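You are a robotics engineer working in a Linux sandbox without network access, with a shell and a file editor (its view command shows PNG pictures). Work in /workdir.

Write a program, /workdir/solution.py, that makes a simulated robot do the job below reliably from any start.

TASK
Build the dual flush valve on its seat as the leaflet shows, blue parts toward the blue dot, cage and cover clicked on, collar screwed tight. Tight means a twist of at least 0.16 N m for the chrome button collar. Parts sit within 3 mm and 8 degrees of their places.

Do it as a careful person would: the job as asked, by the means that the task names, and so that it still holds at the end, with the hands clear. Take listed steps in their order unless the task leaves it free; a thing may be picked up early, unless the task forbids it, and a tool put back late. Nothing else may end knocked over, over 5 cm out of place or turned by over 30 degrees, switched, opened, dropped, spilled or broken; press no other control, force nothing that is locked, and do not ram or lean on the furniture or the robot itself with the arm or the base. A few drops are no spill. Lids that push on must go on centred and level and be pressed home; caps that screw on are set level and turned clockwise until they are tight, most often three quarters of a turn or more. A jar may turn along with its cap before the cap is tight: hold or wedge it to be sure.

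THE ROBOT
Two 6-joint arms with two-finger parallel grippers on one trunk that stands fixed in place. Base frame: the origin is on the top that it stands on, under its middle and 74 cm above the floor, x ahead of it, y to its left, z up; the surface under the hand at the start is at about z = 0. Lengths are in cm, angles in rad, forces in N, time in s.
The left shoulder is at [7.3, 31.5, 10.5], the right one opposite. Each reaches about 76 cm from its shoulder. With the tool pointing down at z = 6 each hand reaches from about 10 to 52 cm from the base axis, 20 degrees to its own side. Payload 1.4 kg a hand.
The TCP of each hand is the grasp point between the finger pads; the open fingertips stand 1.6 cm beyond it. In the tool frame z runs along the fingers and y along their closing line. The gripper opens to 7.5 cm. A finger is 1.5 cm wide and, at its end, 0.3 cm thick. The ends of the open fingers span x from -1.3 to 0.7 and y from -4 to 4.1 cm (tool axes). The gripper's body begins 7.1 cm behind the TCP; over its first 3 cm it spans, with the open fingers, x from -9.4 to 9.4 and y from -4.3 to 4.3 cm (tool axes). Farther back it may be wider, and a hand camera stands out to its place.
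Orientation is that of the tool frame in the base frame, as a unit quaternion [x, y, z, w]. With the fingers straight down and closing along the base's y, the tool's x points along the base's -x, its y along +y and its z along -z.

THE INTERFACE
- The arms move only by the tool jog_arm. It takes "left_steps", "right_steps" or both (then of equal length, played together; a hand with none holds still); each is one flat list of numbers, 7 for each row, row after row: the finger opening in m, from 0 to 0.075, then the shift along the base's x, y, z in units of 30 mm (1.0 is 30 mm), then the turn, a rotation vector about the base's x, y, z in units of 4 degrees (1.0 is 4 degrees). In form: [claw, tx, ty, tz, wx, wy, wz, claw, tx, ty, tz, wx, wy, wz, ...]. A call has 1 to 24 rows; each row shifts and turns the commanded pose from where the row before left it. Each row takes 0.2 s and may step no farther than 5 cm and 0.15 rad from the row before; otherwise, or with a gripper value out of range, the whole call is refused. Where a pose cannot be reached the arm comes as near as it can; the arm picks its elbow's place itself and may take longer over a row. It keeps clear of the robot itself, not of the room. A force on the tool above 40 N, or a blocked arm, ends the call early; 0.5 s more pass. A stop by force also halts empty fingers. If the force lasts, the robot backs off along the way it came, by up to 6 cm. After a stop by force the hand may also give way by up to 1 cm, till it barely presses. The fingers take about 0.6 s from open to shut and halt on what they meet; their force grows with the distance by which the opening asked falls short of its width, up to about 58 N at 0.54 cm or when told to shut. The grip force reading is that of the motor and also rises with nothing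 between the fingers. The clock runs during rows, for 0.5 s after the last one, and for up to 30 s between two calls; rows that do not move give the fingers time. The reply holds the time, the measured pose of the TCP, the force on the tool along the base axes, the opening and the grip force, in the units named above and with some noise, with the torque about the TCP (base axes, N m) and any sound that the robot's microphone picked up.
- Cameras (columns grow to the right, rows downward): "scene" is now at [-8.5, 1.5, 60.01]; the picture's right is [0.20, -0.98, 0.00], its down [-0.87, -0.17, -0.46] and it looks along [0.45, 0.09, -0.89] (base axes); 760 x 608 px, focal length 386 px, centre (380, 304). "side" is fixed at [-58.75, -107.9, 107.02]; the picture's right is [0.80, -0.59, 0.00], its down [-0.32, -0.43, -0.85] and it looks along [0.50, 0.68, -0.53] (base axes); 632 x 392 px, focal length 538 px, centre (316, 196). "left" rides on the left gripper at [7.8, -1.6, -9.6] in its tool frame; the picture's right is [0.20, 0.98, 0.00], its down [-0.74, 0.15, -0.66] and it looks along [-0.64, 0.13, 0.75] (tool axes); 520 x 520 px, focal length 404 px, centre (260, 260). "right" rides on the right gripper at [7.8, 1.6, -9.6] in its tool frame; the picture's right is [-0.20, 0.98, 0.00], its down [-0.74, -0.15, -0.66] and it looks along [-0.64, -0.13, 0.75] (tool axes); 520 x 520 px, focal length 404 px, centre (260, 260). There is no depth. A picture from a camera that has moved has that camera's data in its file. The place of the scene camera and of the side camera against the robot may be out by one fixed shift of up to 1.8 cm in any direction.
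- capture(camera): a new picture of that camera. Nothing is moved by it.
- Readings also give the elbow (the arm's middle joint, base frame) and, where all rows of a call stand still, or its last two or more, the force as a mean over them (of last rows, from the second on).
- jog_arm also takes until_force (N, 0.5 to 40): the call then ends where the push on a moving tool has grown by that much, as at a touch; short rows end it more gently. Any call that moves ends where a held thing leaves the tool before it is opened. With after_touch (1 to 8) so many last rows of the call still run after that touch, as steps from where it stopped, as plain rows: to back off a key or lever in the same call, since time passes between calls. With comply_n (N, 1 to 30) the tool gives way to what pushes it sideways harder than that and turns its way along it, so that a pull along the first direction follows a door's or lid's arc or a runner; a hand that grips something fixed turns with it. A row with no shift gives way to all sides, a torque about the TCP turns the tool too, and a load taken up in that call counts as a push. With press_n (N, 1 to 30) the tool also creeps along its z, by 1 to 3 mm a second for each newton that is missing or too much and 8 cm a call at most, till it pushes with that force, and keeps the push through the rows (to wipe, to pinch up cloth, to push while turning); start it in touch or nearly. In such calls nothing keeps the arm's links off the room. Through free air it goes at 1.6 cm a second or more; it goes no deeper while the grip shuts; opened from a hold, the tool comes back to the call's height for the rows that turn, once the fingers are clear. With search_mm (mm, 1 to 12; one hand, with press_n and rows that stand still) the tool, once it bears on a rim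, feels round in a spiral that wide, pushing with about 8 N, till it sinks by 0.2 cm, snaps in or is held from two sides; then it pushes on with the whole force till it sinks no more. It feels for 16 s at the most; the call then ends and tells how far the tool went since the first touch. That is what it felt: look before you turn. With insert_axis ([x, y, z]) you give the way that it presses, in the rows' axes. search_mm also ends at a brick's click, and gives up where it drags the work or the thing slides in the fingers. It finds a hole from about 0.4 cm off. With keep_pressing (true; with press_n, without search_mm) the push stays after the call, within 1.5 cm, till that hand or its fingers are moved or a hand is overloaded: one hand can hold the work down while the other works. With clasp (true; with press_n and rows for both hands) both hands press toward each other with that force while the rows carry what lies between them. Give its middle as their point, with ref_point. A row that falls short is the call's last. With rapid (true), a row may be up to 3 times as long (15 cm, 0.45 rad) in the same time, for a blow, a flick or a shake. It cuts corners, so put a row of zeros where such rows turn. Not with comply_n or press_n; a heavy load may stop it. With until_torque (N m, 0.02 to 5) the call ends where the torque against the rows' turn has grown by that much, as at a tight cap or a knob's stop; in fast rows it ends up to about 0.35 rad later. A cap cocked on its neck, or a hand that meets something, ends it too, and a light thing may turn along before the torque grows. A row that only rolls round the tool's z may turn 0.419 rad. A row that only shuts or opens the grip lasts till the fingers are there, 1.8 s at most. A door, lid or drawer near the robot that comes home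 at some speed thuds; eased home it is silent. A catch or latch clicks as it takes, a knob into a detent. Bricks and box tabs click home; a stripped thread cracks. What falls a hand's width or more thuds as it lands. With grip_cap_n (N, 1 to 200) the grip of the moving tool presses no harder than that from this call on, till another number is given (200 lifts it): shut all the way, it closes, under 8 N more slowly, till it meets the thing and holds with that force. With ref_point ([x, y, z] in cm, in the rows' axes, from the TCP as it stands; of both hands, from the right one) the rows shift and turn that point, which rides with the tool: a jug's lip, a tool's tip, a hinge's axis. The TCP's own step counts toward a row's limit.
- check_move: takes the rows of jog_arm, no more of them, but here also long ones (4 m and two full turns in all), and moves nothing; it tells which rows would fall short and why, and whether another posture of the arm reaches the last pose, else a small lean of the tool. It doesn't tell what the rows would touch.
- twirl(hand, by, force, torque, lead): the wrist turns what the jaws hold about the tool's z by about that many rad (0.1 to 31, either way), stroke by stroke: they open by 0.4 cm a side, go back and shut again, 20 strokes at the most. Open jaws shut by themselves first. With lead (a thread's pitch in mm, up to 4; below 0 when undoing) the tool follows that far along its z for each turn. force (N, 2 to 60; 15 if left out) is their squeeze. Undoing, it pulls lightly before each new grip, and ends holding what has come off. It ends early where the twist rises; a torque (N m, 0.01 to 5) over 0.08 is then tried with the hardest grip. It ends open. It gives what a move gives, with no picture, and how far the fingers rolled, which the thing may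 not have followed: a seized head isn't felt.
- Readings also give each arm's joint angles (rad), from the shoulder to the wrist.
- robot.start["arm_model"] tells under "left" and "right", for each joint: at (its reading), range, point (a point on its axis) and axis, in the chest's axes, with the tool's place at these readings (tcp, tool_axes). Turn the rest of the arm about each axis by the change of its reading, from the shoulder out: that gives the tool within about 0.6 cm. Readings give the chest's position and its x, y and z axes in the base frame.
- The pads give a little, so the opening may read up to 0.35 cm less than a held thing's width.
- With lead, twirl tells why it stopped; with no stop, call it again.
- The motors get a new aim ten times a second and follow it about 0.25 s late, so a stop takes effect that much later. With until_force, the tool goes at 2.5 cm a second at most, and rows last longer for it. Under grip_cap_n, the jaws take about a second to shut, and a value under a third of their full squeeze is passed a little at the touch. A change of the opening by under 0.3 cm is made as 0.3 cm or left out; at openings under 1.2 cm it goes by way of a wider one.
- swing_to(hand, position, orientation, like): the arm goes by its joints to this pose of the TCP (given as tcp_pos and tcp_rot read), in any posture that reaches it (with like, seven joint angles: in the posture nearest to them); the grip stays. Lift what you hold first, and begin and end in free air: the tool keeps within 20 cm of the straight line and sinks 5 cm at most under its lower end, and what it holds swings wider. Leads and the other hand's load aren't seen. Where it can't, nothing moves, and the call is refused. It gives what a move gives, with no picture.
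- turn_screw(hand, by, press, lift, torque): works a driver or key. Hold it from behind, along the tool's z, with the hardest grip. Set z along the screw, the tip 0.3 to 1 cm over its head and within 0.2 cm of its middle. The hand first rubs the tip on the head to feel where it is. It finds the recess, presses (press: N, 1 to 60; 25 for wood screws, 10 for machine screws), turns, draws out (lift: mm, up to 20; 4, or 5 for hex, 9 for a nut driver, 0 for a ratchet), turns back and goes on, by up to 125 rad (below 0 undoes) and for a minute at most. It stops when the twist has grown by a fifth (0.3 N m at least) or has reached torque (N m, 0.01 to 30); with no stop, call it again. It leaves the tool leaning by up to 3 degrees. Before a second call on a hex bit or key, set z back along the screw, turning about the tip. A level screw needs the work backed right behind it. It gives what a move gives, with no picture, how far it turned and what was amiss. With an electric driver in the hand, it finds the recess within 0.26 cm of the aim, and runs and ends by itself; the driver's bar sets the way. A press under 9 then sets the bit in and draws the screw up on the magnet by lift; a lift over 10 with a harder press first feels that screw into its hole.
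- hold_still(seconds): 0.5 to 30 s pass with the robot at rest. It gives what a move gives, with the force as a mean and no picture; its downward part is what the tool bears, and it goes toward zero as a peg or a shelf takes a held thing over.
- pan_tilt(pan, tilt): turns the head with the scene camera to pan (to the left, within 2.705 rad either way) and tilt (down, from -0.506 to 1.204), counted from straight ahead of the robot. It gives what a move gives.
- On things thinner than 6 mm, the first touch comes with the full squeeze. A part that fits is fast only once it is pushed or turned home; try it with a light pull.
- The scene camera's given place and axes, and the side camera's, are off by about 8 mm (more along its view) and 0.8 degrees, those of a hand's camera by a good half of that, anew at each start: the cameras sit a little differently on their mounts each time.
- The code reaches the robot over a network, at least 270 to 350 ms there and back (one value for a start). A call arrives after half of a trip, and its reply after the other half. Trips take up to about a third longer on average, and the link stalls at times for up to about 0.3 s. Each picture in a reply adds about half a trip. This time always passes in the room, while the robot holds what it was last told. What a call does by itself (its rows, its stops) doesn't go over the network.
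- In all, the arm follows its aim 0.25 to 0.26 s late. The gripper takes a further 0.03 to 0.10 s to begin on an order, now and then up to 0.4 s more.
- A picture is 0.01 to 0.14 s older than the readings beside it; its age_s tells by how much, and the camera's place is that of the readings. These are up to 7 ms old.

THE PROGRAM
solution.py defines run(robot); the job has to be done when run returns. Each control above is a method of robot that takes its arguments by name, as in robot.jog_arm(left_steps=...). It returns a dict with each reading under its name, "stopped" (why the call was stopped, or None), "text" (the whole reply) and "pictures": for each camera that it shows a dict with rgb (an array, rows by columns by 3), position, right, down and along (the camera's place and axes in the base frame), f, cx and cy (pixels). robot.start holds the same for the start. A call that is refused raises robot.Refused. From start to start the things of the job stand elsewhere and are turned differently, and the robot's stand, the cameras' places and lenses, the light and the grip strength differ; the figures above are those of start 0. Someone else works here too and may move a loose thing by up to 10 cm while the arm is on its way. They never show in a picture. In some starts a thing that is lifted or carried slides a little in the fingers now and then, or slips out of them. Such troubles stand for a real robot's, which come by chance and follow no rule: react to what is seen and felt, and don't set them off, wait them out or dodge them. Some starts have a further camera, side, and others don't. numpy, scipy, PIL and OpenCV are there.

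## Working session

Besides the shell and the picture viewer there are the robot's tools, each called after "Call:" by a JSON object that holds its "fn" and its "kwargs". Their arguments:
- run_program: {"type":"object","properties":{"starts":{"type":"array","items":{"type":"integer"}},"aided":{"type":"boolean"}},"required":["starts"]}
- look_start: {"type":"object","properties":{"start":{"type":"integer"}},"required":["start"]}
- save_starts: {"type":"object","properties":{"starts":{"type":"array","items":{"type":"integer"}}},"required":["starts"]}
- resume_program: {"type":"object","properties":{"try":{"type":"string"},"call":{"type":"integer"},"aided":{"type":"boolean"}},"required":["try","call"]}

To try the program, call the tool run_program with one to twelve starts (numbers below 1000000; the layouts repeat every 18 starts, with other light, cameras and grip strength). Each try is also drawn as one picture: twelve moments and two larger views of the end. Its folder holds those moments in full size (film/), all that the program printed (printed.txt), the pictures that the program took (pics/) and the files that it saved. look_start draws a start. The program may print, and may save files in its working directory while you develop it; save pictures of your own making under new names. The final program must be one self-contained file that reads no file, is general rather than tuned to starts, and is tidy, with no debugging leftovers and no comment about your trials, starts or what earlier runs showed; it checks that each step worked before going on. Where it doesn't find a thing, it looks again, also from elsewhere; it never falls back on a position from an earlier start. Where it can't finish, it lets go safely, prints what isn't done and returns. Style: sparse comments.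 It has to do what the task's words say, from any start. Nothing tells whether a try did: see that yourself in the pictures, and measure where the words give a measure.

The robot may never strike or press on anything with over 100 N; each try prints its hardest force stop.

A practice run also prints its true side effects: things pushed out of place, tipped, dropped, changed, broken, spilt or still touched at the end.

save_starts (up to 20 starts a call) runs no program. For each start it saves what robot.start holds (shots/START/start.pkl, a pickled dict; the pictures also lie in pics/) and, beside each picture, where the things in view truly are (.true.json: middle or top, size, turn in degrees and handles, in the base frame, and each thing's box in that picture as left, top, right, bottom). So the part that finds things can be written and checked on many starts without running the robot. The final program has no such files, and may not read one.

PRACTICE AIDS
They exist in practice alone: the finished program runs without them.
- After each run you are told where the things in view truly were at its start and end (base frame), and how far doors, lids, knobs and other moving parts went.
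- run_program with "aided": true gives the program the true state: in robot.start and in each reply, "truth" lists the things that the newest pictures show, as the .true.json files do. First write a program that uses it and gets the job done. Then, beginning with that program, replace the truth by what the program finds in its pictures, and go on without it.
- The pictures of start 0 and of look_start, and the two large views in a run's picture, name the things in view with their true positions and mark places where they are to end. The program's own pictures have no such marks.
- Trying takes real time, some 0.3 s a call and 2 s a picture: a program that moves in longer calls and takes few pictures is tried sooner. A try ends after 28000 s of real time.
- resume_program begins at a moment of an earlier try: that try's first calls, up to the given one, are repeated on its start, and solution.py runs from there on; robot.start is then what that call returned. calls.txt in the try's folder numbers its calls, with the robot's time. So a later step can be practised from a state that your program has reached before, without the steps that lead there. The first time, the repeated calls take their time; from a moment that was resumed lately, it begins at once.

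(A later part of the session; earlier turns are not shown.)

```bash
cd /workdir && cat src/f_find.py
```

```text
# ---------------------------------------------------------------- finding things

RIVAL = {BLUE: GREEN, GREEN: BLUE}


def likeness(c, material, level=0.0):
    """How well tints c go with a face of this material; level runs from -1 (upright) to 1 (facing up)."""
    want = TINT[material]
    d = np.linalg.norm(c[..., :2] - want[:2], axis=-1) / (0.07 + 0.36 * norm(want[:2]))
    light = c[..., 2] - want[2] - 0.28 * level
    if material == TABLE:
        light = np.maximum(light, 0) * 1.1
    elif material == WOOD:
        d, light = d * 1.6, light * 1.3
    elif material == CHROME:
        d, light = (d * 0.7, np.minimum(light, 0) * 1.5) if level > 0 else (d * 0.5, np.maximum(light + 0.1, 0) * 1.2)
    return 1 / (1 + (d * d + (light / 0.42) ** 2) ** 2)


def table_mask(view, bodies):
    """The pixels that show the table and neither the robot nor one of the bodies."""
    c = tint(cv2.resize(view.smooth, None, fx=0.25, fy=0.25, interpolation=cv2.INTER_AREA)) - view.bias
    px = np.stack(np.meshgrid(np.arange(c.shape[1]), np.arange(c.shape[0])), -1) * 4 + 1.5
    ground = view.ground(px)
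    near = (np.abs(ground[..., :2] - (30, 0)) < (50, 110)).all(-1)
    brown = cv2.erode(((likeness(c, TABLE) > 0.8) & near).astype(np.uint8), np.ones((3, 3)))
    _, labels, stats, _ = cv2.connectedComponentsWithStats(brown)
    large = np.isin(labels, 1 + np.flatnonzero(stats[1:, 4] > 150))
    mask = np.zeros(c.shape[:2], np.uint8) if view.arm is None else near.astype(np.uint8)
    if large.any():
        cv2.fillConvexPoly(mask, cv2.convexHull(np.argwhere(large)[:, ::-1].astype(np.int32)), 1)
    taken = cast(view.scenery(bodies), view.T[:3, 3], view.rays(px.reshape(-1, 2)))[3] >= 0
    taken = (taken | view.hidden(ground.reshape(-1, 3))).reshape(mask.shape) | (px[..., 1] > view.size[1])
    mask[cv2.dilate(taken.astype(np.uint8), cv2.getStructuringElement(cv2.MORPH_CROSS, (3, 3))) > 0] = 0
    return cv2.resize(mask, view.rgb.shape[1::-1], interpolation=cv2.INTER_NEAREST) > 0


def blobs(view, mask, thing):
    """Middles and sizes (in pixels) of patches in the thing's colour that are large enough to be it."""
    c = tint(view.smooth) - view.bias
    colour = WHITE if thing.colour == CHROME else thing.colour
    like = np.maximum(likeness(c, colour, 1), likeness(c, colour, -0.5))
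    patch = like > (np.maximum(0.6, likeness(c, TABLE) + 0.2) if colour == WOOD else 0.5)
    count, _, stats, middles = cv2.connectedComponentsWithStats(
        cv2.morphologyEx((patch & mask).astype(np.uint8), cv2.MORPH_CLOSE, np.ones((3, 3))))
    found = []
    for (x, y, w, h, area), middle in zip(stats[1:], middles[1:]):
        scale = view.f / norm(view.ground(middle, 1.0) - view.T[:3, 3])
        least = 0.012 if thing.colour == CHROME else 0.06
        if area > max(5, least * (thing.shape.radius * scale) ** 2) and max(w, h) < 24 * scale:
            found.append((area / scale ** 2, np.array([x + w / 2, y + h / 2]), max(w, h) / 2))
    return [b[1:] for b in sorted(found, key=lambda b: -b[0])[:14]]


def colour_matches(view, mask, thing, rest, middle, size):
    """Poses of the thing, resting near a patch, with how well the picture's colours bear each out."""
    height = move(rest, thing.shape.middle)[2]
    spot = view.ground(middle, height)
    scale = view.f / ((spot - view.T[:3, 3]) @ view.T[:3, 2])
    radius = thing.shape.radius * scale
    step = max(1.0, radius / 18)
    n = int(1.2 * radius / step) + 4
    m = n + int((abs(size - 0.8 * radius) + 0.3 * radius) / step) + 2
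    small, wide = (middle + step * np.stack(np.meshgrid(g, g), -1) for g in (np.arange(-n, n + 1), np.arange(-m, m + 1)))
    c = tint(view.sample(wide)) - view.bias
    clear = cv2.remap(mask.astype(np.uint8), wide.astype(np.float32), None, cv2.INTER_NEAREST) > 0
    maps, found = {}, []

    def mean_likeness(where, material, level):
        if (material, level) not in maps:
            maps[material, level] = np.where(clear, likeness(c, material, level), 0.4).astype(np.float32)
        return cv2.matchTemplate(maps[material, level], where.astype(np.float32), cv2.TM_CCORR) / where.sum()

    upright = abs(rest[2, 2]) > 0.99
    count = (1 if thing.turns == 0 else 24 // thing.turns) if upright else 24
    rays = view.rays(small.reshape(-1, 2))
    for yaw in np.arange(count) * 15 * DEG:
        T = pose(rz(yaw), spot * [1, 1, 0]) @ rest
        _, material, normal, owner = (a.reshape(small.shape[:2] + a.shape[1:]) for a in cast([Body(thing.shape, T)], view.T[:3, 3], rays))
        inside = (owner >= 0).astype(np.uint8)
        around = cv2.dilate(inside, np.ones((7, 7))) > cv2.dilate(inside, np.ones((3, 3)))
        faces = [(around, TABLE, 0)] + [((inside > 0) & (material == k) & ((normal[..., 2] > 0.45) == (level > 0)), k, level)
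                                        for k in np.unique(material[inside > 0]) for level in (-1, 1)]
        faces = [(np.sqrt(face[0].sum()) * (2.5 if face[1] in (BLUE, GREEN) else 1), mean_likeness(*face))
                 for face in faces if face[0].sum() > 3]
        score = np.exp(sum(w * np.log(0.1 + 0.9 * np.maximum(s, 0)) for w, s in faces) / sum(w for w, _ in faces))
        row, column = np.unravel_index(score.argmax(), score.shape)
        found.append((score[row, column], pose(rz(yaw), view.ground(wide[row + n, column + n], height) * [1, 1, 0]) @ rest))
    return found


def on_table(thing, rest, view):
    """The belief that the thing rests on the table, which a hand's camera may see a little too high or aslant."""
    give = 0.01 if view.arm is None else 0.4
    roll = 8 if abs(rest[1, 2]) > 0.9 else 2 * give
    return Tie(thing, spread((2, 2, give), (2 * give, roll, 15)), handle=inv(rest) @ shift(*move(rest, thing.shape.middle)))


def find(view, thing, bodies, near=None):
    """Poses on the table where the picture may show the thing, each after its score, the best first."""
    mask = table_mask(view, bodies)
    matches, found = [], []
    for middle, size in blobs(view, mask, thing):
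        if near is None or norm((view.ground(middle, 1.0) - near)[:2]) < 16:
            for rest, odds in zip(thing.rests, thing.odds):
                best = sorted(colour_matches(view, mask, thing, rest, middle, size), key=lambda m: -m[0])[:2]
                matches += [(score * odds, T, rest, odds) for score, T in best]
    for reach in (0, 2.2) if view.arm else (0,):
        for score, T, rest, odds in sorted(matches, key=lambda m: -m[0])[:7]:
            body = Body(thing.shape, T)
            tie, scale = on_table(body, rest, view), view.f / norm(body.middle() - view.T[:3, 3])
            if reach:
                shift_body(view, body, bodies + [body], float(np.clip(reach * scale, 5, 45)))
            px = max(3.0, 0.45 * scale)
            edges, _ = fit([(view, body)], bodies + [body], [body], [tie], (px, px / 2 + 1.5, 2))
            colour, in_sight = colour_support(view, body, bodies)
            score = max(score, np.sqrt(score * 0.9 * odds * colour))
            found.append((score * np.sqrt(edges[0].support()[0] * min(in_sight / 0.6, 1)), body.T))
        if any(score > 0.4 for score, _ in found):
            break
    return sorted(found, key=lambda m: -m[0])


def colour_support(view, body, bodies):
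    """How well the picture's colours go with the body, and the share of it that is in sight; 0 if blue and green are swapped."""
    corners = view.project(move(body.T, body.shape.points))
    px = np.stack(np.meshgrid(*np.linspace(corners.min(0), corners.max(0), 36).T), -1).reshape(-1, 2)
    eye, rays = view.T[:3, 3], view.rays(px)
    dist, material, normal, owner = cast([body], eye, rays)
    seen = (owner == 0) & view.inside(px) & ~view.hidden(eye + rays * dist[:, None])
    seen &= cast(view.scenery([b for b in bodies if b is not body]), eye, rays)[0] > dist - 0.05
    if seen.sum() < 5:
        return 0.0, 0.0
    c = tint(view.sample(px)) - view.bias
    scores, weights = [], []
    for k in np.unique(material[seen]):
        face = c[seen & (material == k)]
        own, swapped = (np.max([likeness(face, m, level) for level in (-2, -1, 0, 1)], 0).mean() for m in (k, RIVAL.get(k, k)))
        if len(face) > 8 and swapped > own + 0.4:
            return 0.0, 0.0
        scores.append(own)
        weights.append(np.sqrt(len(face)) * (2.5 if k in (BLUE, GREEN) else 1))
    return float(np.exp(np.average(np.log(0.1 + 0.9 * np.array(scores)), weights=weights))), seen.sum() / (owner == 0).sum()


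def track(views, shape, T, bodies, give, reach, handle=None):
    """The pose near T, within about give, that fits the pictures best, after its score."""
    body = Body(shape, T)
    bodies = bodies + [body]
    tie = Tie(body, give, handle=handle)
    shift_body(views[0], body, bodies, reach)
    edges, _ = fit([(view, body) for view in views], bodies, [body], [tie], (min(reach, 9), 5, 2.5))
    return score_of(edges, bodies), body.T


def support_of(edges):
    shares, amounts = np.array([e.support() for e in edges]).T
    return float(shares @ amounts / (amounts.sum() + 1e-6))


def score_of(edges, bodies):
    """How well the pictures' edges and colours bear out a fitted body."""
    shares, amounts = np.array([e.support() for e in edges]).T
    colours = np.array([colour_support(e.view, e.body, bodies)[0] for e in edges])
    return float(0.9 * (colours * np.sqrt(shares)) @ amounts / (amounts.sum() + 1e-6))


def tilts(step):
    """Turns that point the z axis in all directions, about step apart."""
    leans = np.linspace(0, PI, int(PI / step) + 1)
    return np.array([rz(heading) @ ry(lean) @ rz(-heading) for lean in leans
                     for heading in np.linspace(0, 2 * PI, int(2 * PI * np.sin(lean) / step) + 1, endpoint=False)])


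@lru_cache(maxsize=None)
def skin(shape):
    """Points spread over the outside of a shape, from its middle, with their normals and materials."""
    random, found = np.random.default_rng(0), []
    for eye in 40 * tilts(40 * DEG)[:, :, 2]:
        rays = unit(random.uniform(-shape.radius, shape.radius, (400, 3)) - eye)
        dist, material, normal, owner = cast([Body(shape, shift(*-shape.middle))], eye, rays)
        found.append(np.c_[eye + rays * dist[:, None], normal, material][owner == 0])
    found = random.permutation(np.vstack(found))[:240]
    return found[:, :3], found[:, 3:6], found[:, 6].astype(int)


class Oddness:
    """For each material, how much better it would explain the colours of a picture than the known bodies do."""

    def __init__(self, view, bodies):
        px = np.stack(np.meshgrid(*(np.arange(1, n, 2) for n in view.size)), -1)
        eye, rays = view.T[:3, 3], view.rays(px.reshape(-1, 2))
        dist, material, _, _ = cast(view.scenery(bodies), eye, rays)
        dist[view.hidden(eye + rays * np.minimum(dist, 45)[:, None])] = 0
        c, material = tint(view.sample(px)) - view.bias, material.reshape(px.shape[:2])
        like = np.log(0.15 + np.array([np.max([likeness(c, m, level) for level in (-2, -1, 0, 1)], 0) for m in range(len(TINT))]))
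        known = np.max([like[m] - 9 + 9 * cv2.dilate(np.uint8(material == m), np.ones((3, 3))) for m in np.unique(material)], 0)
        self.view, self.gains, self.depth = view, like - known, dist.reshape(material.shape)

    def at(self, P, materials):
        px = self.view.project(P)
        column, row = np.moveaxis(np.clip(px // 2, 0, np.array(self.depth.shape[::-1]) - 1).astype(int), -1, 0)
        shown = self.view.inside(px) & (np.linalg.norm(P - self.view.T[:3, 3], axis=-1) < self.depth[row, column] + 0.4)
        return self.gains[materials, row, column] * shown


def stray_poses(views, thing, bodies, centre):
    """Poses around centre, at any height and any way up, in which the thing would explain odd colours."""
    maps, (points, normals, materials), radius = [Oddness(view, bodies) for view in views], skin(thing.shape), thing.shape.radius
    spots = centre + np.stack(np.meshgrid(*[np.arange(-13, 13.1, 0.8)] * 2, np.arange(0.3, 19, 0.8)), -1).reshape(-1, 3)
    cloud = points[:40] * np.linspace(0.1, 0.8, 40)[:, None]
    odd = sum(np.sqrt(np.maximum(m.at(spots[:, None] + cloud, materials[:40]), 0).mean(1)) for m in maps)
    spins = rz(np.arange(0, 2 * PI / thing.turns, 24 * DEG)) if thing.turns else np.eye(3)[None]
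    turns = (tilts((29 if thing.turns else 15) * DEG)[:, None] @ spins).reshape(-1, 3, 3)
    around = np.stack(np.meshgrid(*[np.arange(-2, 3) * max(0.15 * radius, 0.35)] * 3), -1).reshape(-1, 3)
    poses = []
    for _ in range(3):
        spot, found = spots[odd.argmax()], []
        odd[np.linalg.norm(spots - spot, axis=1) < max(0.5 * radius, 1.6)] = 0
        for R in turns:
            P, total = spot + points @ R.T, 0.0
            for m in maps:
                facing = normals @ R.T @ unit(m.view.T[:3, 3] - spot)
                k = facing > 0.15
                total = total + m.at(P[k] + around[:, None], materials[k]) @ facing[k]
            total[P[:, 2].min() + around[:, 2] < -0.6] = -np.inf
            found.append((total.max(), pose(R, spot + around[total.argmax()]) @ shift(*-thing.shape.middle)))
        poses += sorted(found, key=lambda m: -m[0])[:8]
    return [T for _, T in sorted(poses, key=lambda m: -m[0])[:14]]


def streak(view, rod, T):
    """A score for a rod at T that is too thin for the picture to show its colour unmixed."""
    around = np.stack(np.meshgrid(*[np.arange(-2, 2.1, 0.5)] * 2), -1).reshape(-1, 2)
    px = view.project(move(T, np.outer(np.linspace(2, 3.5, 4), UP)))[:, None] + around
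    c = tint(view.sample(px))[..., :2] - view.bias[:2] - TINT[TABLE, :2]
    u, v = want = TINT[rod.colour, :2] - TINT[TABLE, :2]
    share = (c @ want - 0.5 * np.abs(c @ (v, -u))) / (want @ want)
    return min(3 * (share.max(1).mean() - 0.2), 0.56) * view.inside(px).all(), T


def find_leaflet(view, leaflet, bodies):
    """The leaflet's pose, from where its pale face meets the table."""
    c = tint(view.smooth) - view.bias
    face = cv2.GaussianBlur(likeness(c, WHITE, 0.3) - likeness(c, TABLE), (0, 0), 1.5)
    x, y, yaw = (g.ravel() for g in np.meshgrid(np.arange(42, 76, 0.7), np.arange(-45, 46, 1.0), np.arange(-24, 25, 2) * DEG))
    T = pose(rz(yaw), np.c_[x, y, 0 * x])
    along = np.linspace(-20, 20, 11)
    probes = ([(-9.2, a, 0.8) for a in along] + [(-9.65 + 0.58 * z, 20.2 * s, z) for z in (2, 5) for s in (-1, 1)],
              [(-10.8, a, 0) for a in along] + [(-9.65 + 0.58 * z, 22.2 * s, z) for z in (2, 5) for s in (-1, 1)])
    inner, outer = (np.clip(view.project(move(T, P)), 0, view.size - 1).astype(int) for P in probes)
    score = (face[inner[..., 1], inner[..., 0]] - face[outer[..., 1], outer[..., 0]]).mean(1) / 2
    body = Body(leaflet.shape, T[score.argmax()])
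    fit([(view, body)], bodies + [body], [body], [on_table(body, np.eye(4), view)], (5, 3))
    return score.max(), body.T


def outline_shift(view, body, bodies, reach):
    """The ray to the body's middle, and the ray to where the picture shows it, within reach pixels."""
    edges, px = Edges(view, body, bodies), view.project(body.middle())
    return view.rays(px), view.rays(px + (edges.best_shift(reach, 1.5)[0] if len(edges.local) > 8 else 0))


def turn_view(view, body, bodies, reach):
    believed, seen = outline_shift(view, body, bodies, reach)
    view.T = pose(turn_onto(seen, believed) @ view.T[:3, :3], view.T[:3, 3])


def shift_body(view, body, bodies, reach):
    believed, seen = outline_shift(view, body, bodies, reach)
    body.T = pose(p=(seen - believed) * norm(body.middle() - view.T[:3, 3])) @ body.T


def mount_from_fingers(views, jaws, given):
    """Where a hand's camera sits in its tool frame, from its pictures of the fingers."""
    fingers = Body(jaws, np.eye(4))

    def fitted(view, start, rough):
        view = copy(view)
        view.T, view.screens, view.balls = start, [], view.balls[:0]
        if rough:
            believed, seen = outline_shift(view, fingers, [fingers], 55)
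            view.T = pose(p=(believed - seen) * norm(start[:3, 3])) @ start
        tie = Tie(view, spread(0.8, 0.6), expected=given)
        edges, _ = fit([(view, fingers)], [fingers], [view], [tie], (20, 14, 9, 6, 4, 2.5)[3 - 3 * rough:], noise=2.0)
        return edges[0].support()[0], view.T

    depths = (0, 0.7, -0.7, 1.4, -1.4, 2.1, -2.1)
    starts = [fitted(views[k % len(views)], given @ shift(z=depth), True)[1] for k, depth in enumerate(2 * depths)]
    fits = max(([fitted(view, start, False) for view in views] for start in distinct(starts)), key=lambda f: sum(s for s, _ in f))
    return nudge(given, np.median([gap(given, T) for _, T in fits], 0))


def distinct(poses):
    return [T for k, T in enumerate(poses) if all(norm(gap(T, before)[:3]) > 0.15 for before in poses[:k])]
```

```bash
cd /workdir && cat src/g_arm.py src/h_world.py
```

```text
# ---------------------------------------------------------------- moving an arm

# The joints' friction, as half their dead band in rad, and their stiffness in N m / rad.
PLAY = np.array([6.5, 11, 10, 9, 8, 6]) / 1e3
STIFFNESS = np.array([80, 90, 85, 9, 10, 10])
GEARING = np.array([1, 1, 1.009, 1, 1, 1])


class Trouble(Exception):
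    """A step did not go as planned; it may be tried again after a new look."""


class OutOfReach(Trouble):
    """The arm went as far as its joints let it."""


MISHAPS = (Trouble, ArithmeticError, LookupError, ValueError)


class Listener:
    """The robot, with a count of the catches that it has heard snap shut and not pop open again."""

    def __init__(self, robot):
        self.robot, self.start, self.clicks = robot, robot.start, 0

    def __getattr__(self, name):
        def call(**arguments):
            try:
                reply = getattr(self.robot, name)(**arguments)
            except self.robot.Refused as refusal:
                raise Trouble(f"the robot refused {name} ({refusal})") from None
            heard = "".join(reply["text"].split("heard:")[1:])
            self.clicks += heard.count("snap") - heard.count("pop")
            return reply
        return call


def windup(side, q, force):
    """How far the soft joints must be commanded past q for the tool to push down with force."""
    T, points, axes = chain(side, q)
    lever = T[..., None, :3, 3] - points
    return -force * np.cross(axes, lever)[..., 2] / 100 / STIFFNESS


def may_press(side, q, force):
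    """Whether the command for such a push stays near enough to the tool for the robot not to call the arm blocked."""
    wound = q + windup(side, q, force)
    return (np.linalg.norm((forward(side, wound) - forward(side, q))[..., :3, 3], axis=-1) < 14.3) & (margin(wound) > 0.06)


class Arm:
    """One arm. Its poses and joint angles are the true ones, as far as the calibration tells them."""

    def __init__(self, robot, name):
        self.robot, self.name, self.side = robot, name, SIDE[name]
        self.zero_error, self.footing = 1.7 * (1 - GEARING), np.eye(4)
        self.read(robot.start)
        self.aim, self.target, self.opening = self.reading, self.q, min(self.width, 7.5)
        self.given_mount = inv(self.reading) @ View(robot.start["pictures"][name]).T
        self.mount = self.given_mount
        self.held = self.grip = None
        self.span, self.squeeze, self.match, self.biases = 0.0, 200, 1.0, []

    def read(self, reply):
        self.reading = pose(quat_matrix(reply[self.name + "_tcp_rot"]), reply[self.name + "_tcp_pos"])
        self.width = reply[self.name + "_gripper_width"]
        self.force = np.array(reply.get(self.name + "_mean force", reply[self.name + "_wrist_force"]))
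        self.torque = np.array(reply[self.name + "_wrist_torque"])

    def true_pose(self, motors):
        return self.footing @ forward(self.side, motors * GEARING + self.zero_error)

    def motors(self, q):
        return (inverse(self.side, inv(self.footing) @ forward(self.side, q)) - self.zero_error) / GEARING

    @property
    def q(self):
        return inverse(self.side, self.T)

    @property
    def T(self):
        return self.true_pose(inverse(self.side, self.reading))

    @property
    def aimed(self):
        return forward(self.side, self.target)

    def touches(self):
        return self.force[2] > 5.5

    def fingers(self):
        return Body(jaws_shape(round(self.width, 1)), self.T)

    def picture(self):
        view = View(self.robot.capture(camera=self.name)["pictures"][self.name], self.T @ self.mount, *self.biases[:1])
        view.arm, view.joints = self, inverse(self.side, self.reading)
        view.screens = [(self.fingers().shape, inv(self.mount))]
        view.size[1] *= 0.82
        if view.T[2, 2] < -0.45 or not self.biases:
            self.biases.append(view.bias)
        view.bias = self.biases[-1]
        return view

    def jog(self, steps, **modes):
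        rows = [np.r_[self.opening / 100, d[:3] / 3, d[3:] / (4 * DEG)] for d in steps]
        reply = self.robot.jog_arm(**{self.name + "_steps": np.concatenate(rows).tolist()}, grip_cap_n=self.squeeze, **modes)
        self.read(reply)
        stopped = reply["stopped"] or ("out of reach" if "out of reach" in reply["text"] else "")
        if self.held and self.opening == 0 and ("left the tool" in stopped or self.width < max(self.span - 0.7, 0.25)):
            self.held.lose((self.T @ self.grip @ shift(*self.held.shape.middle))[:3, 3], fell=True)
            stopped, self.held = f"the {self.held.name} slipped out", None
        if stopped and not ("search_mm" in modes and self.held):
            self.aim, self.target = self.reading, self.q
            raise (OutOfReach if stopped == "out of reach" else Trouble)(f"the {self.name} arm stopped short ({stopped})")

    def play(self, poses):
        """Commands the poses, one to a row."""
        steps, at = [], self.aim
        for T in poses:
            d = gap(at, T)
            n = int(max(norm(d[:3]) / 4.8, norm(d[3:]) / 0.145)) + 1
            steps, at = steps + [d / n] * n, T
        for k in range(0, len(steps), 24):
            self.jog(steps[k:k + 24])
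        self.aim = at

    def follow(self, path, free=False, force=0.0):
        """Runs through joint angles, each joint led by its friction; in free air the lag that is left is learnt."""
        path = np.asarray(path)
        lead = PLAY * np.clip(np.diff(np.vstack([self.target, path]), axis=0) / 3e-4, -1, 1)
        commands = self.motors(path) + lead + windup(self.side, path, force)
        self.play(forward(self.side, np.vstack([commands, commands[-1]])))
        self.target = path[-1]
        if free and not self.touches():
            miss, travel = self.q - path[-1], path[-1] - path[max(len(path) - 5, 0)]
            share = 1.0 if np.abs(miss).max() > 0.03 else 0.45 * (travel * lead[-1] > 0.009 * PLAY)
            self.aim = forward(self.side, commands[-1] + share * miss)

    def swing(self, corners):
        """Moves through free air, straight in joint angles from corner to corner."""
        path = []
        for a, b in zip([self.target] + list(corners), corners):
            T = forward(self.side, np.linspace(a, b, 9))
            moves = np.array([gap(A, B) for A, B in zip(T, T[1:])])
            length, turn = np.linalg.norm(moves.reshape(-1, 2, 3), axis=2).sum(0)
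            t = np.linspace(0, 1, int(max(length / 3, turn / 0.1, np.abs(b - a).max() / 0.1)) + 3)[1:, None]
            path += list(a + (b - a) * (t - 0.6 * np.sin(2 * PI * t) / (2 * PI)))
        self.follow(path, free=True)

    def slide(self, T, pace=1.0, free=False):
        """Moves the tool straight to T, by pace at each row."""
        d = gap(self.aimed, T)
        n = int(max(norm(d[:3]), 20 * norm(d[3:])) / pace) + 1
        path = inverse(self.side, np.array([nudge(self.aimed, d * t) for t in np.linspace(0, 1, n + 1)[1:]]))
        if margin(path).min() < min(0.04, margin(self.target)):
            raise Trouble(f"the {self.name} arm cannot reach that far")
        self.follow(path, free)

    def run_in(self, T, approach):
        """Runs up to T from the offset approach, so that every joint arrives in motion and its lag is learnt."""
        q = inverse(self.side, T)
        if margin(q) < 0.04:
            raise Trouble(f"the {self.name} arm cannot reach that far")
        run_up = q - inverse(self.side, pose(p=approach) @ T)
        run_up = np.where(run_up < -1e-6, -1, 1) * np.maximum(np.abs(run_up), 0.012)
        self.follow(np.clip(q - np.outer((1, 1, 1 / 2, 1 / 6, 0), run_up), LOW + 0.02, HIGH - 0.02), free=True)

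    def rise(self, height):
        """Goes straight up, or as nearly so as the joints allow."""
        heights = np.linspace(0, height, int(height / 0.6) + 2)[1:]
        with suppress(OutOfReach):
            self.follow([nearest(self.side, shift(z=z) @ self.aimed) for z in heights])

    def reach(self, T):
        """Runs the open fingers in to T along their own direction; on if they end too shallow, again if too deep."""
        early = 0.0
        for _ in range(4):
            self.slide(T @ shift(z=-3.2), 1.2, free=True)
            self.run_in(T @ shift(z=-2.4), -0.8 * T[:3, 2])
            self.slide(T @ shift(z=-early), 0.4)
            for _ in range(3):
                short = gap(self.T, T)[:3]
                if 0.14 < short @ T[:3, 2] < 1.5 and not self.touches():
                    self.slide(pose(p=0.8 * short) @ self.aimed, 0.3)
            miss = gap(T, self.T)[:3] @ T[:3, :3]
            note("reach", arm=self, miss=gap(T, self.T), crept=gap(T, self.aimed)[:3].round(2))
            if norm(miss / (0.3, 0.4, 0.16)) < 1 or self.touches():
                break
            early = max(early + miss[2], 0) + 0.1
        if norm(miss) > 0.6:
            self.slide(self.aimed @ shift(z=-3), free=True)
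            raise Trouble(f"the {self.name} hand was held up on its way in")

    def settle(self, T, within, approach):
        """Brings the held part to T precisely; if it meets something, backs off and gives False."""
        for attempt in range(12):
            self.run_in(T @ inv(self.grip), approach)
            note("settle", arm=self, q=((self.q - self.target) * 1e3).round(1), miss=gap(T, self.T @ self.grip))
            if self.touches():
                self.rise(1.5)
                return False
            if self.held.misses_by(self.T @ self.grip, T) < within * (0.85 + 0.04 * attempt):
                break
        return True

    def sink(self, depth, down=-UP, force=3, **modes):
        """Lets the tool creep down by depth, or till it bears on something with force; gives how far it went."""
        start, gone = self.reading, 0.0
        while gone < depth - 0.2:
            rows = int(np.clip((depth - gone) / 0.31 + 0.9, 2, 24))
            self.jog(np.zeros((rows, 6)), press_n=force, insert_axis=list(down), **modes)
            before, gone = gone, gap(start, self.reading)[:3] @ down
            note("sink", arm=self, rows=rows, gone=round(float(gone), 2), miss=gap(start, self.reading))
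            if modes or gone - before < 0.2 * (rows - 1.3):
                break
        self.target = self.q
        wound = forward(self.side, self.target + windup(self.side, self.target, np.clip(self.force[2] - 1.3, 0, 8)))
        self.aim = pose(p=gap(start, self.reading)[:3] + UP * gap(self.aimed, wound)[2]) @ self.aim
        return gone

    def press(self, force):
        """Pushes straight down about this hard where the tool stands; 0 ends the push."""
        start = inverse(self.side, self.aim)
        wound = windup(self.side, self.target, force)
        end = self.motors(self.target) + wound + PLAY * np.clip(wound / PLAY, -1, 1)
        path = np.linspace(start, end, int(np.abs(end - start).max() / 0.02) + 2)[1:]
        self.play(forward(self.side, np.vstack([path, end, end])))

    def jaws(self, opening, squeeze=200):
        self.opening, self.squeeze = float(np.clip(opening, 0, 7.5)), squeeze
        self.play([self.aim] * 2)
# ---------------------------------------------------------------- keeping clear

POST = np.vstack([beads((0, 0, -1), (0, 0, 3), 5.5, 2), beads((0, 0, 7), (-14, 0, 45), 3.0, 10),
                  beads((-14, 0, 50), (-9, 0, 59), 7.0, 2)])
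POSTURES = np.array([(0.0, 1.2, 1.4), (-0.25, 1.5, 1.2), (-0.9, 2.1, 1.0)])


def base_balls(side):
    return np.vstack([beads((6, -30 * side, 1), (6, -30 * side, 9), 4.6, 3),
                      beads((6, -37 * side, -3), (6, -23 * side, -3), 4.6, 6)])


def guard_balls(side):
    """The room around an arm's foot that the robot keeps its hands out of."""
    return np.vstack([beads((6, -30 * side, 1), (6, -30 * side, 10.3), 6.9, 4),
                      beads((6, -37.7 * side, 3), (6, -22.3 * side, 3), 4.7, 7)])


def ball_gaps(balls, others):
    """The least distance from each set of balls (... x n x 4) to the others."""
    a, b = balls[..., :3], others[:, :3]
    d = np.sqrt(np.maximum((a * a).sum(-1)[..., None] + (b * b).sum(-1) - 2 * a @ b.T, 0))
    return (d - balls[..., 3:] - others[:, 3]).min((-1, -2))


def robot_balls(arm, q, width=None):
    """Balls that fill the arm, the gripper's body and, more roughly, the fingers."""
    width = arm.width if width is None else width
    fingers = [beads((x, s * (width / 2 + 0.5), z), (-1, s * (width / 2 + 0.8), -4), 1.1, 4)
               for s in (-1, 1) for x, z in ((0, 0.8), (-5, -4))]
    hand = carry_balls(forward(arm.side, q), np.vstack([palm_balls(arm.side, width)] + fingers))
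    return np.concatenate([arm_balls(arm.side, q), hand], -2)


class World:
    """The arms and the things on the table, and the room between them."""

    def __init__(self, robot, things):
        self.robot, self.things = Listener(robot), things
        self.arms = [Arm(self.robot, name) for name in SIDE]

    def other(self, arm):
        return self.arms[arm is self.arms[0]]

    def standing(self, *but):
        held = [arm.held for arm in self.arms]
        return [t for t in self.things if t.T is not None and t not in but and t not in held]

    def gaps(self, balls, but=()):
        """The least distance from each set of balls to the table and to the things on it."""
        flat = balls.reshape(-1, 4)
        d = flat[:, 2] - flat[:, 3]
        for thing in self.standing(*but):
            reach = thing.shape.radius + thing.doubt + 2.5 + flat[:, 3]
            k = np.flatnonzero(((flat[:, :3] - thing.middle()) ** 2).sum(1) < reach ** 2)
            if len(k):
                local = move(inv(thing.T), flat[k, :3])
                d[k] = np.minimum(d[k], thing.shape.distance(local) - flat[k, 3] - thing.doubt)
        return d.reshape(balls.shape[:-1]).min(-1)

    def room(self, arm, q, width, but=(), other=False):
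        """How much room the arm has at joint angles q (n x 6); its bulky parts count as larger than they are."""
        bulk = robot_balls(arm, q, width)
        fine = np.concatenate([bulk[:, 2:-16] + [0, 0, 0, 0.4], carry_balls(forward(arm.side, q), finger_balls(width))], 1)
        room = self.gaps(fine, but)
        room = np.minimum(room, ball_gaps(bulk, np.vstack([POST, guard_balls(-arm.side)])) - 1.0)
        room = np.minimum(room, ball_gaps(bulk[:, 14:], guard_balls(arm.side)))
        upper = bulk[:, None, :7, :3] - bulk[:, 19:, None, :3]
        room = np.minimum(room, (np.linalg.norm(upper, axis=-1) - bulk[:, 19:, None, 3]).min((1, 2)) - 5.0)
        if other:
            other = self.other(arm)
            room = np.minimum(room, ball_gaps(bulk, robot_balls(other, other.q)) - 3.0)
        return room

    def back_off(self, arm, least=0.0):
        """Raises the empty hand till its fingers have room, however they open or shut."""
        heights = least + np.arange(0, 9, 0.4)
        fingers = np.vstack([finger_balls(width) for width in np.linspace(0, 7.5, 9)])
        height = heights[np.minimum(self.gaps(carry_balls(shift(z=heights) @ arm.aimed, fingers)), 1.2).argmax()]
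        if height > 0:
            arm.rise(height)

    def route(self, arm, goal, detours=150, high=9.0):
        """Corners of a way in joint angles to goal that keeps clear, and high between its ends, or None."""
        start, load = arm.target, None
        width = arm.width if arm.held else arm.opening
        if arm.held:
            points = arm.held.shape.points
            points = move(arm.grip, points[::len(points) // 50 + 1])
            load = np.c_[points, np.full(len(points), 0.2)]

        def survey(q):
            T = forward(arm.side, q)
            room = np.minimum(self.room(arm, q, width, other=True), 30 * margin(q))
            if load is not None:
                balls = carry_balls(T, load)
                room = np.minimum(room, np.minimum(self.gaps(balls), ball_gaps(balls, POST)))
            return T[:, :3, 3], room

        ends, end_room = survey(np.array([start, goal]))
        known = {}

        def clear(a, b):
            key = a.tobytes() + b.tobytes()
            if key not in known:
                at, room = survey(np.linspace(a, b, int(np.abs(b - a).max() / 0.05) + 3))
                away = at[:, None] - ends
                need = np.minimum((end_room - 0.15 + 0.2 * np.linalg.norm(away, axis=2)).min(1), 1.5)
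                floor = (ends[:, 2] - 1 + 0.4 * np.maximum(np.linalg.norm(away[..., :2], axis=2) - 4, 0)).min(1)
                known[key] = (room >= need).all() and (at[:, 2] >= np.minimum(floor, high + 1.6)).all()
            return known[key]

        def lifted(q):
            return [q] + [q + share * np.r_[0, posture - q[1:4], 0, 0] for posture in POSTURES for share in (0.3, 0.6, 1)]

        def length(way):
            return sum(np.abs(b - a).max() + 0.3 * norm(b - a) + 0.3 for a, b in zip(way, way[1:]))

        ways = [[start] + [q for q in (a, b) if q is not start and q is not goal] + [goal]
                for a in lifted(start) for b in lifted(goal)]
        random = np.random.default_rng(0)
        for _ in range(detours):
            middle = start + random.random() * (goal - start) + random.normal(0, 0.35, 6) - [0, 0.3, 0.1, 0.1, 0, 0]
            if margin(middle) > 0.1:
                ways += [[start, middle, goal], [start, lifted(start)[1], middle, lifted(goal)[1], goal]]
        for way in sorted(ways, key=length):
            if all(clear(a, b) for a, b in zip(way, way[1:])):
                return way[1:]
        return self.route(arm, goal, detours, 0.0) if high and detours else None

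    def go(self, arm, goal, meet=False):
        """Takes the arm to the joint angles goal; the other one gets out of its way if need be, unless they are to meet."""
        way = None
        if self.room(arm, goal[None], arm.opening, other=True)[0] > min(1.5, self.room(arm, goal[None], arm.opening)[0]) - 1e-6:
            way = self.route(arm, goal, 0)
        if way is None:
            if not meet:
                self.park(self.other(arm))
            way = self.route(arm, goal)
        if way is None:
            raise Trouble(f"no clear way for the {arm.name} arm")
        arm.swing(way)

    def park(self, arm, heading=100):
        goal = np.r_[-heading * DEG, POSTURES[0], PI / 2, 0]
        if np.abs(goal - arm.target).max() > 0.05:
            way = self.route(arm, goal)
            if way is None:
                raise Trouble(f"no clear way to park the {arm.name} arm")
            arm.swing(way)
```

```bash
cd /workdir && cat src/i_look.py
```

```text
# ---------------------------------------------------------------- looking

IN_HAND = spread((0.4, 0.15, 0.4), (1.5, 6, 1.5))
SLIPS = [pose(ry(swivel * DEG), (x, 0, z + 1)) @ shift(z=-1)
         for z in (0, 0.8, 1.6, 2.4) for x in (0, 0.7, -0.7) for swivel in (0, 15, -15)]
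LEANS = [pose(rot(np.array([x, y, 0]) * DEG)) for x, y in ((0, 0), (18, 0), (-18, 0), (0, 14), (0, -14))]


class Lookout(World):
    """Finds things with the head's camera and measures them with the hands' cameras."""

    def __init__(self, robot):
        self.leaflet = Thing("leaflet", leaflet_shape(), WHITE, 1)
        self.seat = Thing("seat", seat_shape(), WOOD, 1)
        self.stand = Thing("rod stand", stand_shape(), WOOD, 2)
        self.parts = valve_parts(self.seat)
        self.rods = [part for part in self.parts if part.name.endswith("rod")]
        self.loose = [self.stand, Thing("nest", nest_shape(), WOOD, 4)] + self.parts
        super().__init__(robot, [self.leaflet, self.seat] + self.loose)
        self.first_view = View(robot.start["pictures"]["scene"])
        self.head_error, self.sights = None, []

    def built(self, *but):
        return [self.seat] + [part for part in self.parts if part.fitted and not part.twin and part not in but]

    def head_view(self, pan):
        self.robot.pan_tilt(pan=float(pan), tilt=1.03)
        view = View(self.robot.capture(camera="scene")["pictures"]["scene"], bias=self.first_view.bias)
        view.balls = np.vstack([POST[:-5]] + [np.vstack([robot_balls(a, a.q), base_balls(a.side)]) for a in self.arms])
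        view.balls[:, 3] += 0.8
        if self.head_error is not None:
            given, bodies = view.T, self.standing()
            tie = Tie(view, spread(1.2, 0.8))
            for reach in (18, 50):
                view.T = nudge(given, self.head_error)
                turn_view(view, self.seat, bodies, reach)
                share, amount = fit([(view, self.seat)], bodies, [view], [tie], (4, 3, 2))[0][0].support()
                if share > 0.4 and amount > 30:
                    self.head_error = gap(given, view.T)
                    break
            view.T = nudge(given, self.head_error)
        return view

    def hand_view(self, arm):
        view, other = arm.picture(), self.other(arm)
        view.balls = np.vstack([robot_balls(other, other.q)[:-16], POST, base_balls(-1), base_balls(1)])
        view.screens.append((other.fingers().shape, inv(view.T) @ other.T))
        return view

    def viewpoints(self, arm, point, distances, tilts, above=80):
        """Joint angles and camera poses that show point above the fingers, with room to spare."""
        radial = np.arctan2(point[1] + 30 * arm.side, point[0] - 6)
        d, heading, tilt = (g.ravel() for g in np.meshgrid(distances, np.arange(-105, 106, 15) * DEG, np.array(tilts) * DEG))
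        T = tool_pose((0, 0, 0), radial + heading, tilt)
        in_tool = move(arm.mount, np.outer(d, unit([0, -above, 404])))
        T[:, :3, 3] = point - (T[:, :3, :3] @ in_tool[..., None])[..., 0]
        q = inverse(arm.side, T)
        k = np.flatnonzero((margin(q) > 0.15) & (T[:, 2, 3] > 10.5))
        k = k[self.room(arm, q[k], 7.5) > 1.5] if len(k) else k
        return q[k], T[k] @ arm.mount

    def close_view(self, spot):
        """A hand's picture of a spot on the table, or None if neither hand gets there."""
        for arm in self.arms[::1 if spot[1] > 0 else -1]:
            q, _ = self.viewpoints(arm, spot, (26, 32), (-20, -10, 0, 10, 20))
            for goal in q[np.argsort(np.abs(q[:, 4:] - (PI / 2, 0)).sum(1))[:2]]:
                with suppress(Trouble):
                    self.go(arm, goal)
                    return self.hand_view(arm)
        return None

    def views_around(self, near):
        """Ever more thorough looks over the table: from the head with the arms out of the way, and from the hands."""
        ahead = np.arctan2(near[1], near[0] + 14)
        behind_arms = sorted([(13, 49, 0), (13, -49, 0)], key=lambda p: norm(p - near))
        anywhere = sorted([(x, y, 0) for x in (10, 27, 44) for y in range(-60, 61, 20)], key=lambda p: norm(p - near))
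        for heading, pans, spots in ((100, (ahead, ahead + 0.6, ahead - 0.6), [near * [1, 1, 0]] + behind_arms),
                                     (140, (0.6, -0.6), []), (20, (0.9, -0.9), anywhere)):
            for arm in self.arms:
                self.park(arm, heading)
            for pan in pans:
                yield self.head_view(pan)
            yield from filter(None, (self.close_view(np.array(spot, float)) for spot in spots))

    def candidates(self, view, thing, bodies, near=None):
        found = find(view, thing, bodies, near)
        if thing in self.rods and self.stand.T is not None:
            found = [(score, T) for score, T in found if T[2, 2] < 0.5 or not self.at_stand(T)]
            for T in self.stand.T @ shift([-2.1, 2.1], 0, 0.6):
                give = spread((0.1, 0.1, 0.03), (2, 2, 1))
                found.append(track([view], thing.shape, T, bodies, give, 3) if view.arm else streak(view, thing, T))
        return sorted(found, key=lambda m: -m[0])

    def at_stand(self, T):
        return self.stand.T is not None and (np.abs(move(inv(self.stand.T), T[:3, 3])[:2]) < (4.2, 2.2)).all()

    def search(self, things, near, looks=40, sure=0.55, patience=6):
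        """Looks for things whose places are not known; a poor match will do only after patience many looks."""
        found, scores = [], {}
        for count, view in enumerate(self.views_around(near), 1):
            for thing in things:
                if scores.get(thing, 0) < sure:
                    bodies = [t for t in self.standing(thing) if scores.get(t, 1) > (sure if t is thing.twin else 0.42)]
                    found += [(score, thing, T) for score, T in self.candidates(view, thing, bodies)
                              if score > 0.25 and self.may_lie(thing, move(T, thing.shape.middle), things)]
                    scores = self.assign(things, found)
            worst = min(scores.get(thing, 0) for thing in things)
            note("search", low={t.name: round(float(scores.get(t, 0)), 2) for t in things if scores.get(t, 0) < sure})
            if worst > (sure if count < 3 else 0.42 if count < patience else 0.3) or count >= looks:
                break

    def may_lie(self, thing, spot, sought):
        """Whether spot is on this table, is taken neither by an arm's foot nor by another part, and has not been tried in vain."""
        others = [part for part in self.standing(*sought) if part in self.parts and not part.fitted]
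        return (sum(norm(spot - p) < max(2, 0.7 * thing.shape.radius) for p in thing.not_at) < 2
                and (thing is self.seat or abs(spot[1] - self.seat.T[1, 3]) < 64)
                and (abs(spot[0] - 6) > 4.5 or abs(abs(spot[1]) - 30) > 11)
                and all(norm(spot - part.middle()) > 0.5 * (part.shape.radius + thing.shape.radius) for part in others))

    def assign(self, things, found):
        """Gives each thing its best place that no better match has taken."""
        scores = {}
        for thing in things:
            thing.T = None
        for score, thing, T in sorted(found, key=lambda m: -m[0]):
            middle = move(T, thing.shape.middle)
            rivals = [t for t in scores if not (self.stand in (t, thing) and {t, thing} & set(self.rods))]
            if thing.T is None and all(norm(middle - t.middle()) > 0.5 * (t.shape.radius + thing.shape.radius) for t in rivals):
                thing.T, thing.doubt, scores[thing] = T, 0.5, score
        return scores

    def survey(self):
        self.leaflet.T, self.leaflet.doubt = find_leaflet(self.first_view, self.leaflet, [])[1], 1.5
        ahead = self.leaflet.T[:3, 3] - [28, 0, 0]
        self.search([self.seat], ahead, sure=0.45)
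        if self.seat.T is None:
            raise Trouble("the seat was not found")
        self.calibrate()
        self.seat.doubt, self.head_error = 0.0, np.zeros(6)
        for arm in self.arms:
            self.park(arm)
        score, T = find_leaflet(self.head_view(np.arctan2(ahead[1], 70)), self.leaflet, [self.seat])
        if score > 0.4:
            self.leaflet.T, self.leaflet.doubt = T, 0.7
        self.search(self.loose, self.seat.T[:3, 3], looks=10)
        self.robot.pan_tilt(pan=float(np.arctan2(self.seat.T[1, 3], self.seat.T[0, 3] + 14)), tilt=1.03)
        return True

    def calibrate(self):
        """Finds where the hands' cameras sit, the joints' zero errors and the seat's place, from pictures of the seat."""
        shots, mounts = [], {}
        for arm in self.arms:
            arm.jaws(7.5)
            q, _ = self.viewpoints(arm, self.seat.T[:3, 3] + UP, (23, 28, 34), (-10, 0, 10, 20, 30))
            chosen = [q[np.abs(q - np.median(q, 0)).sum(1).argmin()]]
            for _ in range(4):
                chosen.append(q[np.linalg.norm((q[:, None] - chosen) * [2, 1.5, 1.5, 1, 1.5, 0.7], axis=2).min(1).argmax()])
            views = []
            for goal in sorted(chosen, key=lambda c: c[0]):
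                self.go(arm, goal)
                views.append(self.hand_view(arm))
            mounts[arm] = mount_from_fingers(views, arm.fingers().shape, arm.given_mount)
            shots += views
            self.park(arm)

        def model(x):
            for arm, own in zip(self.arms, x[3:].reshape(2, -1) * doubts):
                arm.zero_error, arm.mount = own[:6] + 1.7 * (1 - GEARING), pose(rot(own[6:9])) @ mounts[arm]
                foot = shift(6, -30 * arm.side)
                arm.footing = foot @ pose(rot([*own[9:11], 0]), own[11:]) @ inv(foot)
            self.seat.T = pose(rz(x[2]), (x[0], x[1], 0))
            for view in shots:
                view.T = view.arm.true_pose(view.joints) @ view.arm.mount

        def misfit(x):
            model(x)
            misses = [gap(self.seat.T, view.T @ seen) / spread(0.08, 0.2) for view, seen in sightings]
            return np.concatenate(misses + [x[3:]])

        doubts = np.r_[0.025, 0.02, 0.025, 0.04, 0.03, 0.06, 0.007, 0.007, 0.007, 0.015, 0.015, 0.4, 0.4, 0.3]
        x = np.r_[self.seat.T[:2, 3], yaw_of(self.seat.T), 0 * doubts, 0 * doubts]
        for rough in (True, False):
            model(x)
            sightings = []
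            for view in shots:
                view.screens[0] = (view.screens[0][0], inv(view.arm.mount))
                guesses = [self.seat.T] + [T for _, T in find(view, self.seat, [], self.seat.T[:3, 3])[:rough]]
                best = 0.4, None
                for T in guesses:
                    body = Body(self.seat.shape, T)
                    shift_body(view, body, [body], 40 if rough else 12)
                    edges, _ = fit([(view, body)], [body], [body], [Tie(body, spread(2, 4))], (14, 10, 6, 4, 2.5)[2 - 2 * rough:])
                    best = max(best, (edges[0].support()[0], body.T), key=lambda b: b[0])
                if best[1] is not None:
                    sightings.append((view, inv(view.T) @ best[1]))
            if any(sum(view.arm is arm for view, _ in sightings) < 2 for arm in self.arms):
                raise Trouble("the hands' cameras did not make out the seat")
            x = least_squares(misfit, x, loss="soft_l1", f_scale=2.0, x_scale=np.r_[1, 1, 0.02, np.ones(len(x) - 3)]).x
        model(x)
        for arm in self.arms:
            arm.target = arm.q
            if np.median([norm(gap(self.seat.T, view.T @ seen)[:3]) for view, seen in sightings if view.arm is arm]) > 0.3:
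                raise Trouble(f"the {arm.name} hand's pictures of the seat do not agree")
        note("calibrated", doubts=doubts, x=x, misfit=misfit(x), shots=shots, sightings=sightings)

    def inspect(self, view, part):
        """Measures a loose part in a hand's picture; it loses its place if it is not to be seen."""
        near = part.middle()
        if self.at_stand(part.T):
            others = self.standing(self.stand)
            score, T = track([view], self.stand.shape, self.stand.T, others, spread((1, 1, 0.4), (1, 1, 4)), 30)
            if score < 0.4:
                score, T = max([(score, T)] + find(view, self.stand, others, near), key=lambda m: m[0])
            if score > 0.3:
                T = self.stand.spun_like(T, self.stand.T)
                for thing in self.standing(self.stand):
                    if self.at_stand(thing.T):
                        thing.T, thing.doubt = T @ inv(self.stand.T) @ thing.T, 0.1
                self.stand.T, self.stand.doubt = T, 0.05
        bodies = self.standing(part)
        found = self.candidates(view, part, bodies, near)

        def same_way(T):
            return part.spun_like(T, part.T)[:3, 2] @ part.T[:3, 2] > -0.5

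        if not found or found[0][0] < 0.55 or not same_way(found[0][1]):
            rolls = (0, -12, 12, -24, 24) if part.turns and abs(part.T[2, 2]) < 0.5 else (0,)
            for T in [part.T] + [T for score, T in found[:1] if score > 0.15 and len(rolls) > 1]:
                found += [track([view], part.shape, T @ pose(rz(roll * DEG)), bodies, spread((0.6, 0.6, 0.4), 4), 25) for roll in rolls]
        score, T = max(found, key=lambda m: m[0] * (1 + 0.1 * same_way(m[1])))
        note("inspect", part=part, score=score, T=T, view=view, bodies=bodies)
        if part.twin and not part.twin.fitted and score < 0.6:
            for rival, place in find(view, part.twin, self.standing(part, part.twin), near)[:1]:
                if rival > score + 0.1 and norm(move(place, part.shape.middle) - move(T, part.shape.middle)) < 2.5:
                    part.twin.T, part.twin.doubt, score = place, 0.1, 0.0
        expected = part.misses_by(T, part.spun_like(part.T, T)) < 0.8
        if score < (0.16 if part in self.rods and self.at_stand(T) else 0.21 if expected else 0.33):
            part.miss()
            raise Trouble(f"the {part.name} is not where it was seen")
        part.T, part.doubt = part.spun_like(T, part.T), 0.1

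    def watch(self, worker, point, sweep, unlike=()):
        """Brings the other arm's camera to look at point from the side, clear of the worker's joint angles sweep."""
        arm, taken = self.other(worker), robot_balls(worker, sweep).reshape(-1, 4)
        own = unit(point - (worker.T @ worker.mount)[:3, 3])
        for tilts, above in (((5, 15, 25, 35), 50), ((15, 25, 35, 45, 55), 140), ((-5, 45, 55), 50)):
            q, cameras = self.viewpoints(arm, point, (22, 25, 28, 32, 37), tilts, above)
            sights = unit(point - cameras[:, :3, 3])
            cost = (3 * (sights @ own) ** 2 + 4 * (sights[:, 2] + 0.45) ** 2 + 0.3 * np.abs(q - arm.target).max(1)
                    + np.linalg.norm(point - cameras[:, :3, 3], axis=1) / 12)
            cost += sum(1.5 * np.exp(10 * (sights @ sight - 1)) for sight in unlike)
            for k in np.argsort(cost)[:120]:
                line = beads(cameras[k, :3, 3], point - 3 * sights[k], 1.0, 12)
                in_sight = ball_gaps(line, robot_balls(worker, worker.q)[:-16]) > 0.5
                way = self.route(arm, q[k]) if in_sight and ball_gaps(robot_balls(arm, q[k], 7.5), taken) > 4.5 else None
                if way is not None:
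                    arm.swing(way)
                    return [arm]
        if ball_gaps(robot_balls(arm, arm.q), taken) < 4.5:
            self.park(arm)
        return []

    def surround(self, point):
        """Brings both hands' cameras to look at point, from other sides than before; gives the arms that got there."""
        for arm in self.arms:
            self.park(arm)
            arm.jaws(7.5)
        arms = [arm for worker in self.arms for arm in self.watch(worker, point, worker.q[None], self.sights[-6:])]
        if not arms:
            raise Trouble("no hand gets a view of the valve")
        self.sights += [unit(point - (arm.T @ arm.mount)[:3, 3]) for arm in arms]
        return arms

    def valve_views(self, arms, part):
        """New pictures, with the cameras' poses fitted to what is built of the valve."""
        views = [self.hand_view(arm) for arm in arms]
        built, bodies = self.built(part), self.standing(part) + [part] * (part.T is not None)
        ties = [Tie(view, spread(0.3, 0.4)) for view in views]
        for view, tie in zip(views, ties):
            given, found = view.T, []
            for landmark in [None, part.base, self.seat, built[-1]]:
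                view.T = given
                if landmark:
                    believed, seen = outline_shift(view, landmark, bodies, 35)
                    view.T = pose(p=(believed - seen) * norm(landmark.middle() - given[:3, 3])) @ given
                found.append((support_of(fit([(view, thing) for thing in built], bodies, [view], [tie], (8, 4))[0]), view.T))
                if found[-1][0] > 0.4:
                    break
            view.T = max(found, key=lambda m: m[0] + 0.08 * (m is found[0]))[1]
            note("valve view", scores=[round(m[0], 2) for m in found], moved=gap(given, view.T))
        return views, ties, built, bodies

    def fit_held(self, arm, views, slips=SLIPS):
        """Finds how the arm holds its part, which may have slid or swivelled in the fingers."""
        part, tool, found = arm.held, views[0].T @ inv(arm.mount), []
        middle = shift(*part.shape.middle)
        for slip in slips:
            grip = slip @ arm.grip
            score, T = track(views, part.shape, tool @ grip, self.standing(), IN_HAND, 16, inv(grip))
            slid = gap(arm.grip @ middle, inv(tool) @ T @ middle)
            surprise = min(norm(slid / spread(0.6, 10)), 2) * (1 if len(views) > 1 else 1.3) + 5 * max(-slid[2] - 0.45, 0)
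            found.append((score - (0.03 + 0.06 * score) * surprise, T))
            if found[0][0] > min(0.95 * arm.match, 0.62):
                break
        score, part.T = max(found, key=lambda m: m[0])
        note("slips", part=part, first=found[0][0], best=score, moved=gap(arm.grip, inv(tool) @ part.T))
        if score < 0.17:
            raise Trouble(f"the {part.name} is not to be seen in the fingers")
        arm.grip, arm.match = inv(tool) @ part.T, score

    def sight_held(self, arm, watchers, slips=SLIPS):
        """Measures the held part against the valve; gives the shift from the valve's frame to the frame the arm moves in."""
        part = arm.held
        part.T = arm.T @ arm.grip
        views, ties, built, bodies = self.valve_views([arm] + watchers, part)
        self.fit_held(arm, views, slips)
        ties.append(Tie(part, IN_HAND, base=views[0], handle=inv(arm.grip)))
        edges, _ = fit([(view, thing) for view in views for thing in built + [part]], bodies, views + [part], ties, (5, 3, 2))
        tool = views[0].T @ inv(arm.mount)
        note("held", part=part, edges=edges, views=views, moved=gap(arm.grip, inv(tool) @ part.T), local=gap(tool, arm.T))
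        arm.grip = inv(tool) @ part.T
        return arm.T @ inv(tool)

    def sight_placed(self, arms, part):
        """Measures where a part that was let go sits on the valve; gives how well it shows there, and the frames' shift."""
        views, ties, built, bodies = self.valve_views(arms, part)
        home, found = part.spun_like(part.home(), part.T), []
        for T in [part.T] + [home @ shift(z=height) @ lean for height in np.arange(0, part.entry + 0.7, 0.6) for lean in LEANS]:
            part.T = T
            edges, _ = fit([(view, part) for view in views], bodies, [part], [Tie(part, spread(0.3, 6))], (12, 8, 5, 3)[not found:])
            found.append((support_of(edges), part.T))
            if found[0][0] > 0.45:
                break
        part.T = max(found, key=lambda m: m[0] + 0.04 * (m is found[0]))[1]
        ties.append(Tie(part, spread(0.3, 3)))
        edges, _ = fit([(view, thing) for view in views for thing in built + [part]], bodies, views + [part], ties, (4, 3, 2))
        note("placed", part=part, edges=edges, views=views, found=found)
        return support_of([e for e in edges if e.body is part]), arms[0].T @ arms[0].mount @ inv(views[0].T)

    def sight_stray(self, arms, part):
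        """Looks for a part anywhere on or beside the valve; gives its likeliest pose, after its score."""
        starts = [part.home() @ shift(z=height) for height in np.arange(0, part.clear + 0.7, 0.8)] + [part.T] * (part.T is not None)
        views, _, _, _ = self.valve_views(arms, part)
        bodies, found = self.standing(part), []
        for T in starts + stray_poses(views, part, bodies, self.seat.T[:3, 3]):
            body = Body(part.shape, T)
            tie = Tie(body, spread(0.7, 12), handle=shift(*part.shape.middle))
            edges, _ = fit([(view, body) for view in views], bodies + [body], [body], [tie], (14, 9, 5, 3, 2))
            in_sight = sum(colour_support(view, body, bodies)[1] for view in views)
            borne = self.gaps(np.c_[move(body.T, part.shape.points), np.full(len(part.shape.points), 0.5)], [part]) < 0
            if borne and self.may_lie(part, body.middle(), [part]):
                found.append((score_of(edges, bodies) * min(in_sight / 0.4, 1), body.T))
        note("stray", part=part, found=found, views=views, bodies=bodies)
        return max(found, key=lambda m: m[0], default=(0.0, None))
```

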